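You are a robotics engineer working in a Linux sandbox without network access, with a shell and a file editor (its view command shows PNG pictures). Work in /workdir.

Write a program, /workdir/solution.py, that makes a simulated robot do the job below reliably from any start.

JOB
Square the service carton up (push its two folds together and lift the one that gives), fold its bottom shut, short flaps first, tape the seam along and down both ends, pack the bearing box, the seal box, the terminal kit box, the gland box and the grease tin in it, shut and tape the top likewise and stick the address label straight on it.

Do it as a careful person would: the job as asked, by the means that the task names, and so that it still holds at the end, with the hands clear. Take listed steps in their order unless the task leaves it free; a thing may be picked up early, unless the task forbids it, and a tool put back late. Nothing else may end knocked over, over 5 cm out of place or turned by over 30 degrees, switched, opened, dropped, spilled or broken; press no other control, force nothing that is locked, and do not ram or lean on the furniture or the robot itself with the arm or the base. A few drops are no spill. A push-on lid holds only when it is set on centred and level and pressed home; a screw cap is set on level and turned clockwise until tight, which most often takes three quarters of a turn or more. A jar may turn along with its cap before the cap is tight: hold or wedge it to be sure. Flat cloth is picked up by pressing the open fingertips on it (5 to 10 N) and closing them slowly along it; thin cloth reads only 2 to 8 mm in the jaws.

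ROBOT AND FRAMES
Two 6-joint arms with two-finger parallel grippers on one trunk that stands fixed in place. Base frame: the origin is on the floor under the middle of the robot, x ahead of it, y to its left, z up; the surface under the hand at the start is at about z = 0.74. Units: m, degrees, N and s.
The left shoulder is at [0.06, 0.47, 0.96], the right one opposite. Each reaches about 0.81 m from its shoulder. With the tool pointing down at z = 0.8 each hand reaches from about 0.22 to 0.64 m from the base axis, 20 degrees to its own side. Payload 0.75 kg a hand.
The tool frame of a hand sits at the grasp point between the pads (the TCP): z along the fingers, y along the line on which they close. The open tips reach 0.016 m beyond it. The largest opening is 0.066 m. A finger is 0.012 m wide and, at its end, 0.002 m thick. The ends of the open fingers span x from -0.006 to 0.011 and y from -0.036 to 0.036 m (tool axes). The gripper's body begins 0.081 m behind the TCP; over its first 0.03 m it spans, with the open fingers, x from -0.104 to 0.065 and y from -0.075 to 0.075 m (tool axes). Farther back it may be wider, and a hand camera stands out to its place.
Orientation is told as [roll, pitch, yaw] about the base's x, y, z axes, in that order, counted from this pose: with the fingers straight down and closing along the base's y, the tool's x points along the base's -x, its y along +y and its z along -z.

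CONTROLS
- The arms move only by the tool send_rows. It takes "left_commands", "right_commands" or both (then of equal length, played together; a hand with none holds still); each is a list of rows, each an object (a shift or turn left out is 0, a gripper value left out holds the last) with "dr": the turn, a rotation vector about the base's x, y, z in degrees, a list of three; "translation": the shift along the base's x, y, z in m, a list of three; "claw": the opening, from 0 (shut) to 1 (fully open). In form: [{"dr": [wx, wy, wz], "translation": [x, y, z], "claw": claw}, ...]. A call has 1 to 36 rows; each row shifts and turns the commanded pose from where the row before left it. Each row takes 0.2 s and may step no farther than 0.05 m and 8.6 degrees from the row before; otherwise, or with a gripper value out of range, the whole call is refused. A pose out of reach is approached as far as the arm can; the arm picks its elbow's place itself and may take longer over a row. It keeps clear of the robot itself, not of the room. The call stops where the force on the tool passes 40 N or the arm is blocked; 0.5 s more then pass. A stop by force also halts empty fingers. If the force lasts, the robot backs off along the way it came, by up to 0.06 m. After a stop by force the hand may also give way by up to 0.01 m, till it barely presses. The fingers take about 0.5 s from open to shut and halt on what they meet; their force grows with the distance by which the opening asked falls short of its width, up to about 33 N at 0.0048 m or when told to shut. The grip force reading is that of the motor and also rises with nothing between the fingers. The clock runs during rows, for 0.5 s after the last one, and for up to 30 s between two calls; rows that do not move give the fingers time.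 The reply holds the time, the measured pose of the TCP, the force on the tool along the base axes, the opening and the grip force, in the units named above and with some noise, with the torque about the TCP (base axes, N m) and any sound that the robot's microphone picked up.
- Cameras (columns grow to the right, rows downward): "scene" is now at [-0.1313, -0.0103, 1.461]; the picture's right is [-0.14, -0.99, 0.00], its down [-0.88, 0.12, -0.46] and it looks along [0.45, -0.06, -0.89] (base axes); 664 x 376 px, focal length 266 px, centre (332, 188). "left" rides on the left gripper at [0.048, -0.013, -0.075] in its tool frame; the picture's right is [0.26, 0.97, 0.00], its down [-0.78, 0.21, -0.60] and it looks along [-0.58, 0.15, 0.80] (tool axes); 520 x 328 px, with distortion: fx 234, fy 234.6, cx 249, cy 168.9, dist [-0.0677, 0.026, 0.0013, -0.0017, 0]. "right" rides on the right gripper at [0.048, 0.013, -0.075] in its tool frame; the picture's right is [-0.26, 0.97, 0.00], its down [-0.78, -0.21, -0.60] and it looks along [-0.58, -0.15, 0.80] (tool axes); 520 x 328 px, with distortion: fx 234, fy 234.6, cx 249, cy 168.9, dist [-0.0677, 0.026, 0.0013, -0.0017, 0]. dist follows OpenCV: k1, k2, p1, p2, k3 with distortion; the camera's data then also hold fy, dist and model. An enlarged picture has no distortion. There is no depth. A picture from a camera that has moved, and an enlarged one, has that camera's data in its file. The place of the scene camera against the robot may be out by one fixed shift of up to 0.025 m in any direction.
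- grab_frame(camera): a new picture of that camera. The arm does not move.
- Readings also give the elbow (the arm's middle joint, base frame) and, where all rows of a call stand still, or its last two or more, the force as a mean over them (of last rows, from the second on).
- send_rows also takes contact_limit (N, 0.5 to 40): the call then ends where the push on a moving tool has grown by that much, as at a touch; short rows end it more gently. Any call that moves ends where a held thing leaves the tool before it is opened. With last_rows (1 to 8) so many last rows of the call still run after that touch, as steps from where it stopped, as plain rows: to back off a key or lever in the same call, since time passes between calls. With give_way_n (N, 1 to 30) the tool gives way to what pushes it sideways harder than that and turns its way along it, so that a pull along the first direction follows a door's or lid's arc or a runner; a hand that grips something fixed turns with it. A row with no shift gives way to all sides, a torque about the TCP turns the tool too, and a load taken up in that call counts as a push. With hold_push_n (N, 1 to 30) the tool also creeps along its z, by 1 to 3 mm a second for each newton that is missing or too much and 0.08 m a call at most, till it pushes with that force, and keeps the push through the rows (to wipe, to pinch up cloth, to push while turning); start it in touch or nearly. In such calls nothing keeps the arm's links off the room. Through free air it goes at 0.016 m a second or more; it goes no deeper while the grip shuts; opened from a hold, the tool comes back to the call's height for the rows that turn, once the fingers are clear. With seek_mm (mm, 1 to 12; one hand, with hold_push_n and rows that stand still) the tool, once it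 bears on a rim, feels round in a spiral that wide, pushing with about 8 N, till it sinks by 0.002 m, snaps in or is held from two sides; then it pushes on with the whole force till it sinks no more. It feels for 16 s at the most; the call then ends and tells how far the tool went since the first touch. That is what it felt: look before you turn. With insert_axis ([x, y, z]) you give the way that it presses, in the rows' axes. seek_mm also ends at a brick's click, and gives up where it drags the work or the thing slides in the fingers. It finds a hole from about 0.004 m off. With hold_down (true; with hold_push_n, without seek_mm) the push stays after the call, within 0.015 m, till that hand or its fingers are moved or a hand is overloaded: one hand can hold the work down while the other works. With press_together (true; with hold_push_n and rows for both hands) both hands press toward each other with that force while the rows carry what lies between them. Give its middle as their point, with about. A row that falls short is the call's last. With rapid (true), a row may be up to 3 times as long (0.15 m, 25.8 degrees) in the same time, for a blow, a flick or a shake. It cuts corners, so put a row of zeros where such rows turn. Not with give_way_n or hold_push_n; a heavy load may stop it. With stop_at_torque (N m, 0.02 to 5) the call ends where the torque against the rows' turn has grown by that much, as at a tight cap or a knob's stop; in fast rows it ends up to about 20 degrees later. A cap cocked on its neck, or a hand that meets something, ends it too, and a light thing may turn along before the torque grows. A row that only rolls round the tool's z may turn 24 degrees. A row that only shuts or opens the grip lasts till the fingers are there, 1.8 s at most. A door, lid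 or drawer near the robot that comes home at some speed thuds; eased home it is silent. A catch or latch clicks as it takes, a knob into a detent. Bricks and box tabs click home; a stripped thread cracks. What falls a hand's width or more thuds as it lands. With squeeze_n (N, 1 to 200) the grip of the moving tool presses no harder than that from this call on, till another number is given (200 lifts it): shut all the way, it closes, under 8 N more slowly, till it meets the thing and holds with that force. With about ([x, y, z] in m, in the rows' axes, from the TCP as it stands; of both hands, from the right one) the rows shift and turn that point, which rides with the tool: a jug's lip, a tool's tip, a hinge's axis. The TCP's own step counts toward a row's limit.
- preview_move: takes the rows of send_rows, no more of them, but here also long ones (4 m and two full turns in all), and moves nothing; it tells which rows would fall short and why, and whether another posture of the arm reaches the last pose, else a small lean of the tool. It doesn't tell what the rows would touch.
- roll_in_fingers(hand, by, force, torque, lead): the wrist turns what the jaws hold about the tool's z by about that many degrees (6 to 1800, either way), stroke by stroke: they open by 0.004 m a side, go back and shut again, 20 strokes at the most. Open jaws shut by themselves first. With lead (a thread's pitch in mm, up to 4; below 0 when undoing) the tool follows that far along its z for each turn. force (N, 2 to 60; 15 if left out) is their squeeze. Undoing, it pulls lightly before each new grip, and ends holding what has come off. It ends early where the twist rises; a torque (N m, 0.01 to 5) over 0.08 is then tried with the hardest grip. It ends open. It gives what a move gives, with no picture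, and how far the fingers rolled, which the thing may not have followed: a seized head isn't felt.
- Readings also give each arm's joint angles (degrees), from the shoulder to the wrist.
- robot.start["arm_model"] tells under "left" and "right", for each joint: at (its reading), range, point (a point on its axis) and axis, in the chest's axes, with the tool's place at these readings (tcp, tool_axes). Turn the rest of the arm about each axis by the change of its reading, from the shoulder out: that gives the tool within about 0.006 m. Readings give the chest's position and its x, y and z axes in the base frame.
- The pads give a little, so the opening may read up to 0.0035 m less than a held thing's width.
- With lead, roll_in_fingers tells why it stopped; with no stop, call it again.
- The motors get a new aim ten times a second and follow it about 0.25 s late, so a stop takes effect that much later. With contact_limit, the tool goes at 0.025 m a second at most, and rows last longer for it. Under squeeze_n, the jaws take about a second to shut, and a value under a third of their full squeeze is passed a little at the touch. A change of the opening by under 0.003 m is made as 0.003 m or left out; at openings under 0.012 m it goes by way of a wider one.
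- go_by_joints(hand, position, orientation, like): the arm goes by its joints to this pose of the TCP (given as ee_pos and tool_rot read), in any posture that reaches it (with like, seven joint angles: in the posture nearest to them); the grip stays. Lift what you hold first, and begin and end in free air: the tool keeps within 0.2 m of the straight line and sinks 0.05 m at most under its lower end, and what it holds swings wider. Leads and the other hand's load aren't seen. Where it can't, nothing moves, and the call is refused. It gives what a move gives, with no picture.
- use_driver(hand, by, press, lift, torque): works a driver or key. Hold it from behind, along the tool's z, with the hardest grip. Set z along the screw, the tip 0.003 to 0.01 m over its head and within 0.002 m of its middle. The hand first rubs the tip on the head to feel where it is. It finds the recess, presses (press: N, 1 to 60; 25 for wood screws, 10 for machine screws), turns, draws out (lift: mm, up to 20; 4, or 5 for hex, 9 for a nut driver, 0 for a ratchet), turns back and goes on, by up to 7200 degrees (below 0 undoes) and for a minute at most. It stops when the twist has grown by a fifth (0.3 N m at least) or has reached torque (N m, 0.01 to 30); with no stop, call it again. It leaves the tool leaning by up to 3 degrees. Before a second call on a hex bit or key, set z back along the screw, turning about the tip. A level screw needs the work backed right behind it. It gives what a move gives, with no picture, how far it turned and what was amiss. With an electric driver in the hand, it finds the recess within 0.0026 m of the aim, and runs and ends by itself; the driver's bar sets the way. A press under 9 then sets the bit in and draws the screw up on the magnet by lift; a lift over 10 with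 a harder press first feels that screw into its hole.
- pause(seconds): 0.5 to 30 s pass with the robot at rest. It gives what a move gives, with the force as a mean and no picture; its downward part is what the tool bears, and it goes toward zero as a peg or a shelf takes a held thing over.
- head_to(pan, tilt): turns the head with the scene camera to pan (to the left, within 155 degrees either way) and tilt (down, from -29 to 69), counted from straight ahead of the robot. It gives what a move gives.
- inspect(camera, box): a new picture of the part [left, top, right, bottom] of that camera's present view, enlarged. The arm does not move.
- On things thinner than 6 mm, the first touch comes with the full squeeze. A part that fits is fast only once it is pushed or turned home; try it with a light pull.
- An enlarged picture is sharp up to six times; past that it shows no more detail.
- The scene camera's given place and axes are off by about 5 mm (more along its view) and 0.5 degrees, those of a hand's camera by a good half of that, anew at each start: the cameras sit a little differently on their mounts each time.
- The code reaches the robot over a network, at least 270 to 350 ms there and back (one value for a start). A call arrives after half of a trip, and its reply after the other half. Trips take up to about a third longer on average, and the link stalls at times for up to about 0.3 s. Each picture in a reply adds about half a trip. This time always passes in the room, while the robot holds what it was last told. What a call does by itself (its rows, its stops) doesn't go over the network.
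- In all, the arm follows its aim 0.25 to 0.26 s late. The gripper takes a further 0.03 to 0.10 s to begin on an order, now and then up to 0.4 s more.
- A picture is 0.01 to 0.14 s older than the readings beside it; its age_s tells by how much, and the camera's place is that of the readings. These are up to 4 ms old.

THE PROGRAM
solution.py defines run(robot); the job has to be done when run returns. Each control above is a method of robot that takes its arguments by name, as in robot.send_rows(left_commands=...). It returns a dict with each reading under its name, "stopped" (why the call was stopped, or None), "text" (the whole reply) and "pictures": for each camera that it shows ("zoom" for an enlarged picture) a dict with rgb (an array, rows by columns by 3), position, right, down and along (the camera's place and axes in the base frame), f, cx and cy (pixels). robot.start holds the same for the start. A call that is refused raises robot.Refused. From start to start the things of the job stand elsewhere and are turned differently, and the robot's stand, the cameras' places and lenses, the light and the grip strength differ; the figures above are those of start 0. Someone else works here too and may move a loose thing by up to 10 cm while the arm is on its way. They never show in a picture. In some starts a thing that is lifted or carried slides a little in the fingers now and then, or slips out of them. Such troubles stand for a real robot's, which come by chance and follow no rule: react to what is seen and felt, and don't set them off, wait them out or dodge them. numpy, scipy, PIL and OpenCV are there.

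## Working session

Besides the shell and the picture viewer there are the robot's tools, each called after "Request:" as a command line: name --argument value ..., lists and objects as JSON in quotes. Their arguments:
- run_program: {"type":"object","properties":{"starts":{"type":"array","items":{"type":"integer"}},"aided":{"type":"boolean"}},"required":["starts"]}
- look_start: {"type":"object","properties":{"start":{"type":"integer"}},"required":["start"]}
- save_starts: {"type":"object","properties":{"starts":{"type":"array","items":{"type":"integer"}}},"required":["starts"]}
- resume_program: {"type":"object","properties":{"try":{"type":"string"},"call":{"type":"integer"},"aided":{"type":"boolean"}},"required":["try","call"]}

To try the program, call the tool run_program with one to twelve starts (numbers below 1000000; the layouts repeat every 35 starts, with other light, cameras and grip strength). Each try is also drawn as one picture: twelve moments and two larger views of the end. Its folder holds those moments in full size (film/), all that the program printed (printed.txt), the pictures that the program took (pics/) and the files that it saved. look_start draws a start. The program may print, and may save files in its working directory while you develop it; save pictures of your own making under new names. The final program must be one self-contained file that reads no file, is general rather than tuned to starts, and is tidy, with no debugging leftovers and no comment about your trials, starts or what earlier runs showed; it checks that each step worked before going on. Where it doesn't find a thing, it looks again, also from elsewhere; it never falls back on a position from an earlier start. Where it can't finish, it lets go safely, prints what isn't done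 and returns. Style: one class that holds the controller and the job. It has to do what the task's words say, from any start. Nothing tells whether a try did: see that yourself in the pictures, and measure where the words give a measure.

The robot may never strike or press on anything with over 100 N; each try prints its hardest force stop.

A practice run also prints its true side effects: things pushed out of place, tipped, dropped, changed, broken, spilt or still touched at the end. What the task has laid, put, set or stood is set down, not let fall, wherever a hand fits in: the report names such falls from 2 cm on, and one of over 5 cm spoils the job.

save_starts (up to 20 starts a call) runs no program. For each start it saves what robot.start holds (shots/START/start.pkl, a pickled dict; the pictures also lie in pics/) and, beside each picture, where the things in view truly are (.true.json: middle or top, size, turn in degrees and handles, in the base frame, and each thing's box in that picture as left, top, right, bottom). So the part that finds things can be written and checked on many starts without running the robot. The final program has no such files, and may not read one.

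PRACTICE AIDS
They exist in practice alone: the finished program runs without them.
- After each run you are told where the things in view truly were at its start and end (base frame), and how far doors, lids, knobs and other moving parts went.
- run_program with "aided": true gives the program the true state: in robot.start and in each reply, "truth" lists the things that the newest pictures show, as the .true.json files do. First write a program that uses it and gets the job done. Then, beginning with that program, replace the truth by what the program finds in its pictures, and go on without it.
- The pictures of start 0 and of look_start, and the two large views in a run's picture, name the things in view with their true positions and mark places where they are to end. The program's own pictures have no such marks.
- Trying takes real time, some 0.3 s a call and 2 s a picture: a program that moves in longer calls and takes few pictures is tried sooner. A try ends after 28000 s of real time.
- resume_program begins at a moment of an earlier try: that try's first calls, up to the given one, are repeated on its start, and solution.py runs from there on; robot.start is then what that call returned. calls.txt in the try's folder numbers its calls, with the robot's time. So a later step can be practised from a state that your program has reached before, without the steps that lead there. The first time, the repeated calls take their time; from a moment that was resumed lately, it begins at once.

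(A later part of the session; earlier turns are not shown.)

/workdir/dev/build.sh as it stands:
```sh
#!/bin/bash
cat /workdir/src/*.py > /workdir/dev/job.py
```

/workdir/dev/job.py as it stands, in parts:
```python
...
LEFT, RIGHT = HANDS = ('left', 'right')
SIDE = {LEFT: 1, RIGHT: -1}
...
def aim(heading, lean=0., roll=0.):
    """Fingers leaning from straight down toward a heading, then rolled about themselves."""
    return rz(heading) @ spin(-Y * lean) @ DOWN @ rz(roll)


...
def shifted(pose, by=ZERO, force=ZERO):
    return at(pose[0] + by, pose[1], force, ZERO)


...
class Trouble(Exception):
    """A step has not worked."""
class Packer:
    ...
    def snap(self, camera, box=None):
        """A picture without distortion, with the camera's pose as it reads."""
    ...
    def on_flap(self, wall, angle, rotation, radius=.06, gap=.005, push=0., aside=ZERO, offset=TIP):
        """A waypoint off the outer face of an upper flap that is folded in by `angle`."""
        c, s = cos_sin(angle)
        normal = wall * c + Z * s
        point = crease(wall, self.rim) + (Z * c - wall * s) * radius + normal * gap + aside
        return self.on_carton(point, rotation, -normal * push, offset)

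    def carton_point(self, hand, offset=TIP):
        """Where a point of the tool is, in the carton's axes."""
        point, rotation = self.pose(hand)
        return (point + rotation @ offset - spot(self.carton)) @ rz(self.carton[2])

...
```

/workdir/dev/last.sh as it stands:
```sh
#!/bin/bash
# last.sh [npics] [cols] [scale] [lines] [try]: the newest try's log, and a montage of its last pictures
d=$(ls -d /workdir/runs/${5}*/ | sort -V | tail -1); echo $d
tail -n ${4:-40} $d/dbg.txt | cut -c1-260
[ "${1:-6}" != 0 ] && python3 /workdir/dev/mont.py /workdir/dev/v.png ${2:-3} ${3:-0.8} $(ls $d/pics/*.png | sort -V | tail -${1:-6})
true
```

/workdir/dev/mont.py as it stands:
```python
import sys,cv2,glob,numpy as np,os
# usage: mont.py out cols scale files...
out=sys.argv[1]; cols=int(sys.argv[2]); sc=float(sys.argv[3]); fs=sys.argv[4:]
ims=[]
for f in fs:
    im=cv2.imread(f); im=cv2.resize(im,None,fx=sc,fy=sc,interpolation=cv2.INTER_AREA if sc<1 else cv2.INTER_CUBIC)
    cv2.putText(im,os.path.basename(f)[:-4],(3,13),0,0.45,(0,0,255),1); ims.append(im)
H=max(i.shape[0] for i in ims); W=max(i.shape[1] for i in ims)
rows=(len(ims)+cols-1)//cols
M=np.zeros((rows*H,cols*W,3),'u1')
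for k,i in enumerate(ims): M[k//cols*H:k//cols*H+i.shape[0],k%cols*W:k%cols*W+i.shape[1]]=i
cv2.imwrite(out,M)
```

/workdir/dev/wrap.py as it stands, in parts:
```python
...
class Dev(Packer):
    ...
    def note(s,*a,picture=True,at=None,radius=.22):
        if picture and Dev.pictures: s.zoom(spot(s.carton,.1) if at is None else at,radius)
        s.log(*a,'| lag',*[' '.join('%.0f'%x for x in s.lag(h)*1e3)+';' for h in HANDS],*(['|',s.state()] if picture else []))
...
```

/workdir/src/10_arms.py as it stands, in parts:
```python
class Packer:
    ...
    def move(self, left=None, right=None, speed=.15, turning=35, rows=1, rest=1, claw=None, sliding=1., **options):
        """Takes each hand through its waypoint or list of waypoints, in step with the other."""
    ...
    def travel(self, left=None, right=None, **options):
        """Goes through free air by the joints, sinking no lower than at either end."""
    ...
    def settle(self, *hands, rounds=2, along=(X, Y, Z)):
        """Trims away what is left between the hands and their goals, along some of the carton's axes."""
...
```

Request:
resume_program --try "061_start21" --call 141 --aided true

```text
start 21: the program ran to its end; ended at 352 s after 46 calls; force stops 0; side effects: none; picture: runs/062_start21/film.png
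truly, at the start (base frame, m): service carton middle [0.44, 0.035, 0.742], turned -90.0 degrees; bearing box middle [0.418, 0.226, 0.757], turned -71.0 degrees; service carton inside top [0.395, 0.035, 0.828], turned -90.0 degrees; seal box middle [0.474, 0.336, 0.752], turned 170.0 degrees; terminal kit box middle [0.316, 0.41, 0.758], turned 76.0 degrees; gland box middle [0.322, 0.205, 0.756], turned 61.0 degrees; grease tin middle [0.32, -0.32, 0.758], turned -90.0 degrees; address label middle [0.59, 0.28, 0.815], turned -90.0 degrees; service carton front bottom flap middle [0.346, 0.035, 0.742], turned to 0.0 degrees (shut 90.0, open 0.0); service carton left bottom flap middle [0.35, 0.07, 0.749], turned to 0.0 degrees (shut 90.0, open 0.0); service carton back bottom flap middle [0.346, -0.135, 0.752], turned to 0.0 degrees (shut 90.0, open 0.0); service carton left wall middle [0.44, 0.07, 0.749], turned to 2.0 degrees (shut 90.0, open 0.0); service carton back wall middle [0.44, -0.135, 0.752], turned to 178.0 degrees (shut 90.0, open 0.0); label feeder middle [0.616, 0.28, 0.777], turned -90.0 degrees; service carton left top flap middle [0.53, 0.07, 0.749], turned to 0.0 degrees (shut 90.0, open 0.0); service carton front top flap middle [0.534, 0.035, 0.742], turned to 0.0 degrees (shut 90.0, open 0.0)
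truly, at the end (base frame, m): service carton middle [0.347, -0.07, 0.876], turned -22.0 degrees; bearing box middle [0.418, 0.226, 0.757], turned -71.0 degrees; service carton inside top [0.38, 0.01, 0.921], turned -22.0 degrees; seal box middle [0.474, 0.336, 0.752], turned 170.0 degrees; terminal kit box middle [0.316, 0.41, 0.758], turned 76.0 degrees; gland box middle [0.321, 0.208, 0.756], turned 62.0 degrees; grease tin middle [0.32, -0.32, 0.758], turned -90.0 degrees; address label middle [0.59, 0.28, 0.815], turned -90.0 degrees; service carton front bottom flap middle [0.347, -0.071, 0.97], turned to -0.7 degrees (shut 90.0, open 0.0); service carton left bottom flap middle [0.293, 0.043, 0.965], turned to -14.4 degrees (shut 90.0, open 0.0); service carton back bottom flap middle [0.477, 0.045, 0.97], turned to -1.2 degrees (shut 90.0, open 0.0); service carton left wall middle [0.3, 0.034, 0.876], turned to 63.3 degrees (shut 90.0, open 0.0); service carton right bottom flap middle [0.531, -0.068, 0.965], turned to -13.4 degrees (shut 90.0, open 0.0); service carton back wall middle [0.477, 0.045, 0.876], turned to 116.7 degrees (shut 90.0, open 0.0); service carton right wall middle [0.524, -0.06, 0.876], turned to 63.3 degrees (shut 90.0, open 0.0); service carton front top flap middle [0.347, -0.07, 0.783], turned to 0.4 degrees (shut 90.0, open 0.0)
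truly, parts that move: service carton front bottom flap turns from 90 (shut) to 0 (open) degrees: 0 at the start, -1.2 to 0.1 on the way, -0.7 at the end; service carton left bottom flap turns from 90 (shut) to 0 (open) degrees: 0 at the start, -39.3 to 0.2 on the way, -14.4 at the end; service carton back bottom flap turns from 90 (shut) to 0 (open) degrees: 0 at the start, -1.7 to 0.1 on the way, -1.2 at the end; service carton left wall turns from 90 (shut) to 0 (open) degrees: 2 at the start, 2 to 135 on the way, 63.3 at the end; service carton back wall turns from 90 (shut) to 0 (open) degrees: 178 at the start, 45 to 178 on the way, 116.7 at the end; service carton left top flap turns from 90 (shut) to 0 (open) degrees: 0 at the start, 0 to 0 on the way, 0 at the end; service carton front top flap turns from 90 (shut) to 0 (open) degrees: 0 at the start, 0 to 0.4 on the way, 0.4 at the end; service carton back top flap turns from 90 (shut) to 0 (open) degrees: 0 at the start, 0 to 1.4 on the way, 1.4 at the end
TROUBLE fold the short bottom flaps the carton is not seen as it should be
```

```bash
cd /workdir; dev/last.sh 0 3 0.8 70
```

```text
/workdir/runs/062_start21/
[141] STEP 3 fold the short bottom flaps t 271.2
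[147] short 0 | lag -2 -2 4; -0 1 3;
[150] short 20 | lag 7 2 6; 2 -2 3;
[153] short 40 | lag 2 4 11; 3 -3 7;
[155] short 60 | lag -1 2 14; 1 -1 7;
[158] short 75 | lag 0 -2 19; -0 2 10;
[159] short 90 | lag -3 -2 16; -2 4 11;
[161] short 105 | lag -1 -7 18; -1 7 12;
[164] short 120 | lag -2 -9 17; -1 8 11;
[166] short 133 | lag -1 -8 14; 1 9 11;
[168] short 146 | lag -3 -5 5; -1 6 5;
[172] short | lag -0 -10 4; 2 10 4; | [340m 3m 921m -26 90] bb=-2 fb=-1 lb=-14 rb=-13 rw=47
[181] carton [387m -37m -87.1 89.9 90 -2.7 1.7] [41m 88m 92m] | [380m 10m 921m -22 90] bb=-1 bt=1 lb=-14 rb=-13 rw=63
[185] carton [543m -1m -96.6 90 90 -1020m -535m] [12m 52m 168m] | [380m 10m 921m -22 90] bb=-1 bt=1 lb=-14 rb=-13 rw=63
[186] TROUBLE the carton is not seen as it should be [880 756 591 588]
```

```bash
cd /workdir; d=runs/062_start21; cat $d/calls.txt | sed -n 140,152p | cut -c1-150; python3 dev/mont.py dev/v.png 3 0.8 $(ls $d/film/*.png | tail -12 | head -9); ls $d/film
```

```text
140 272.1 s grab_frame
141 272.8 s grab_frame
142 275.3 s send_rows
143 276.9 s send_rows
144 278.3 s send_rows
145 279.6 s send_rows
146 281.3 s send_rows
147 282.8 s send_rows
148 284.1 s send_rows
149 285.5 s send_rows
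150 287.0 s send_rows
151 288.3 s send_rows
152 289.6 s send_rows
00_114s.png
01_127s.png
02_142s.png
03_159s.png
04_179s.png
05_199s.png
06_238s.png
07_265s.png
08_295s.png
09_335s.png
10_351s.png
11_352s.png
```

View /workdir/dev/v.png

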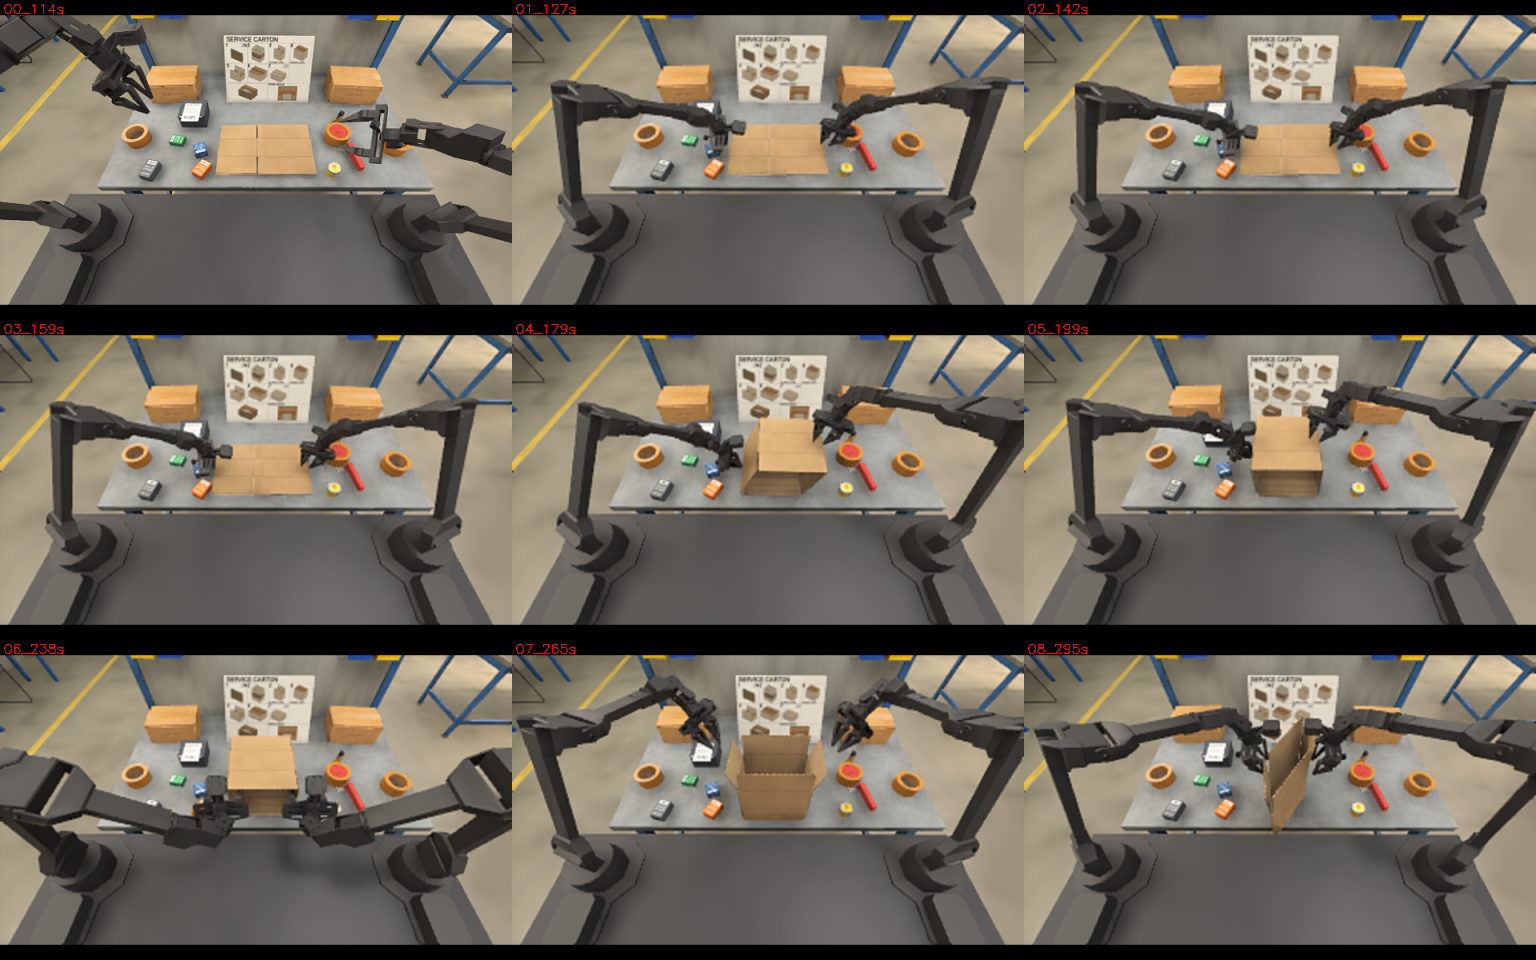

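```bash
cd /workdir; cat > dev/x1.py <<'E'
def fold_short_flaps(self, deepest):
        def flaps(angle, push=0., gap=.005):
            lean = np.interp(angle, (90, 145), (28, 18))
            return [self.on_flap(-X * SIDE[hand], angle, aim(90 - 90 * SIDE[hand], lean), .054, gap, push) for hand in HANDS]
        self.travel(*(shifted(waypoint, Z * .08) for waypoint in flaps(-45)), claw=1)
        self.move(*flaps(-45))
        self.settle(*HANDS); self.note('a')
        self.move(*flaps(-20), speed=.05); self.note('b')
        for angle in (0, 20, 40):
            self.move(*flaps(angle, np.interp(angle, (0, 40), (2, 5))), speed=.05, rows=2)
            self.note('short', angle, self.carton_point(LEFT),self.carton_point(RIGHT)); self.snap(LEFT)
            self.settle(*HANDS, along=[Y])
            self.note('settled', angle)
        raise Trouble('enough')
Dev.fold_short_flaps=fold_short_flaps
E
python3 dev/go.py 061 3 -x dev/x1.py
```

```text
(141, 'send_rows', 'send_rows')
resume 061_start21 141
```

Request:
resume_program --try "061_start21" --call 141 --aided true

```text
start 21: the program ran to its end; ended at 296 s after 22 calls; force stops 0; side effects: sp carton left bottom is still touched; sp carton right bottom is still touched; picture: runs/063_start21/film.png
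truly, at the start (base frame, m): service carton middle [0.44, 0.035, 0.742], turned -90.0 degrees; bearing box middle [0.418, 0.226, 0.757], turned -71.0 degrees; service carton inside top [0.395, 0.035, 0.828], turned -90.0 degrees; seal box middle [0.474, 0.336, 0.752], turned 170.0 degrees; terminal kit box middle [0.316, 0.41, 0.758], turned 76.0 degrees; gland box middle [0.322, 0.205, 0.756], turned 61.0 degrees; grease tin middle [0.32, -0.32, 0.758], turned -90.0 degrees; address label middle [0.59, 0.28, 0.815], turned -90.0 degrees; service carton front bottom flap middle [0.346, 0.035, 0.742], turned to 0.0 degrees (shut 90.0, open 0.0); service carton left bottom flap middle [0.35, 0.07, 0.749], turned to 0.0 degrees (shut 90.0, open 0.0); service carton back bottom flap middle [0.346, -0.135, 0.752], turned to 0.0 degrees (shut 90.0, open 0.0); service carton left wall middle [0.44, 0.07, 0.749], turned to 2.0 degrees (shut 90.0, open 0.0); service carton back wall middle [0.44, -0.135, 0.752], turned to 178.0 degrees (shut 90.0, open 0.0); label feeder middle [0.616, 0.28, 0.777], turned -90.0 degrees; service carton left top flap middle [0.53, 0.07, 0.749], turned to 0.0 degrees (shut 90.0, open 0.0); service carton front top flap middle [0.534, 0.035, 0.742], turned to 0.0 degrees (shut 90.0, open 0.0)
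truly, at the end (base frame, m): service carton middle [0.321, -0.046, 0.876], turned -39.0 degrees; bearing box middle [0.418, 0.226, 0.757], turned -71.0 degrees; service carton inside top [0.376, 0.021, 0.921], turned -39.0 degrees; seal box middle [0.474, 0.336, 0.752], turned 170.0 degrees; terminal kit box middle [0.316, 0.41, 0.758], turned 76.0 degrees; gland box middle [0.321, 0.208, 0.756], turned 62.0 degrees; grease tin middle [0.32, -0.32, 0.758], turned -90.0 degrees; address label middle [0.59, 0.28, 0.815], turned -90.0 degrees; service carton left bottom flap middle [0.314, 0.042, 0.966], turned to -9.1 degrees (shut 90.0, open 0.0); service carton front bottom flap middle [0.321, -0.046, 0.97], turned to 0.1 degrees (shut 90.0, open 0.0); service carton left wall middle [0.314, 0.036, 0.876], turned to 41.0 degrees (shut 90.0, open 0.0); service carton right bottom flap middle [0.501, -0.125, 0.966], turned to -8.2 degrees (shut 90.0, open 0.0); service carton back bottom flap middle [0.493, -0.037, 0.97], turned to 0.0 degrees (shut 90.0, open 0.0); service carton right wall middle [0.501, -0.119, 0.876], turned to 41.0 degrees (shut 90.0, open 0.0); service carton back wall middle [0.493, -0.037, 0.876], turned to 139.0 degrees (shut 90.0, open 0.0); service carton left top flap middle [0.314, 0.036, 0.787], turned to 0.0 degrees (shut 90.0, open 0.0)
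truly, parts that move: service carton front bottom flap turns from 90 (shut) to 0 (open) degrees: 0 at the start, 0 to 0.1 on the way, 0.1 at the end; service carton left bottom flap turns from 90 (shut) to 0 (open) degrees: 0 at the start, -19.3 to 0 on the way, -9.1 at the end; service carton back bottom flap turns from 90 (shut) to 0 (open) degrees: 0 at the start, 0 to 0 on the way, 0 at the end; service carton left wall turns from 90 (shut) to 0 (open) degrees: 2 at the start, 2 to 88.7 on the way, 41 at the end; service carton back wall turns from 90 (shut) to 0 (open) degrees: 178 at the start, 91.3 to 178 on the way, 139 at the end; service carton left top flap turns from 90 (shut) to 0 (open) degrees: 0 at the start, 0 to 0 on the way, 0 at the end; service carton front top flap turns from 90 (shut) to 0 (open) degrees: 0 at the start, 0 to 0 on the way, 0 at the end; service carton right bottom flap turns from 90 (shut) to 0 (open) degrees: -19.4 at the start, -19.4 to -4.1 on the way, -8.2 at the end
TROUBLE fold the short bottom flaps enough
```

```bash
cd /workdir; dev/last.sh 12 4 0.65 70
```

```text
/workdir/runs/063_start21/
[141] STEP 3 fold the short bottom flaps t 271.2
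[146] a | lag -1 -1 1; 0 0 1; | [370m -33m 921m -90 90] lb=-19 rb=-19 rw=89
[148] b | lag -3 -3 6; 0 -1 2; | [370m -34m 921m -90 90] lb=-16 rb=-19 rw=88
[150] short 0 [-128m 2m 232m] [127m -0m 234m] | lag -2 -1 5; -0 0 3; | [357m -14m 921m -74 90] lb=-8 rb=-7 rw=72
[153] settled 0 | lag 1 -0 5; 1 -1 3; | [358m -13m 921m -73 90] lb=-9 rb=-7 rw=71
[155] short 20 [-105m -6m 229m] [104m -4m 232m] | lag 6 3 6; 3 -4 3; | [378m 10m 921m -44 90] lb=-10 rb=-9 rw=52
[158] settled 20 | lag -0 5 7; -0 -5 3; | [381m 11m 922m -44 90] lb=-11 rb=-9 rw=52
[160] short 40 [-87m -1m 218m] [88m -1m 222m] | lag 1 4 10; 1 -3 5; | [375m 21m 921m -39 90] lb=-9 rb=-8 rw=41
[162] settled 40 | lag 1 4 10; 1 -3 5; | [376m 21m 921m -39 90] lb=-9 rb=-8 rw=41
[162] TROUBLE enough [880 755 899]
```

View /workdir/dev/v.png

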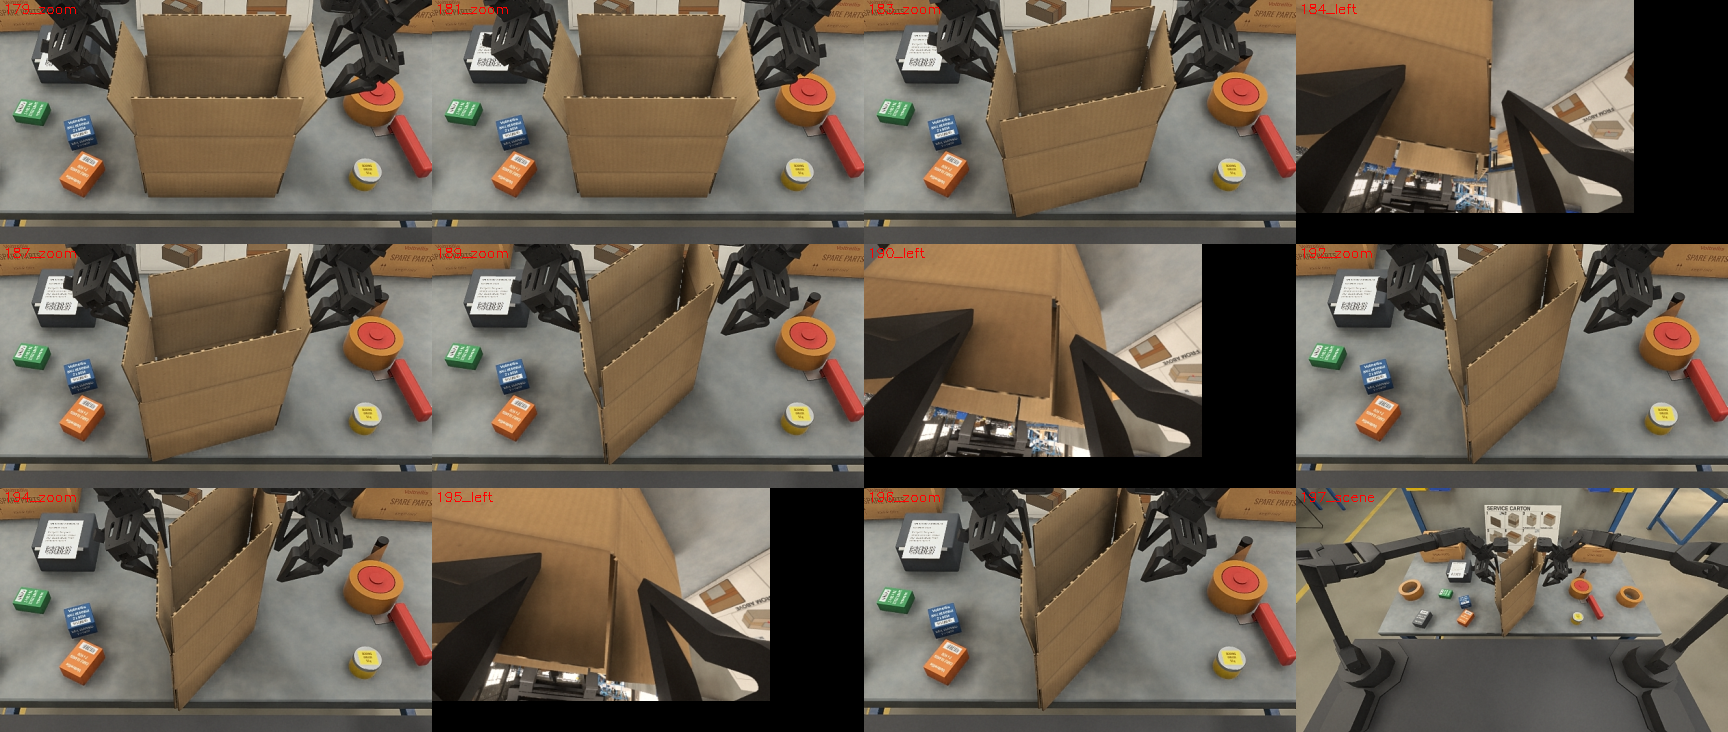

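```bash
cd /workdir && ls && wc -l src/*.py dev/*.py
```

```text
dev
pics
runs
shots
solution.py
src
start0
tools_truth.py
   289 src/00_head.py
   166 src/10_arms.py
    92 src/20_eyes.py
   266 src/30_erect.py
    11 src/90_run.py
    23 dev/boxfit.py
    34 dev/c1.py
    27 dev/cam.py
    15 dev/cdata.py
    55 dev/dry.py
    21 dev/dry1.py
    23 dev/e1.py
    41 dev/e10.py
    41 dev/e10b.py
    30 dev/e11.py
    27 dev/e12.py
    10 dev/e13.py
    17 dev/e14.py
    15 dev/e15.py
    25 dev/e16.py
    17 dev/e17.py
    20 dev/e18.py
    25 dev/e19.py
    27 dev/e2.py
    16 dev/e20.py
    22 dev/e21.py
    46 dev/e22.py
    21 dev/e23.py
    15 dev/e24.py
    16 dev/e25.py
     8 dev/e26.py
    35 dev/e27.py
    17 dev/e28.py
    27 dev/e29.py
    16 dev/e3.py
    17 dev/e4.py
    19 dev/e5.py
    26 dev/e6.py
    30 dev/e7.py
    33 dev/e8.py
    33 dev/e9.py
    55 dev/efit.py
    21 dev/fit2.py
    34 dev/fitk.py
    18 dev/go.py
    56 dev/harness.py
   824 dev/job.py
   142 dev/lib.py
    44 dev/mfit.py
    13 dev/mk.py
    12 dev/mont.py
    11 dev/post.py
   118 dev/rig.py
    37 dev/sfit.py
    40 dev/sfit2.py
    28 dev/t_cal.py
    61 dev/wrap.py
    15 dev/x1.py
  3243 total
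```

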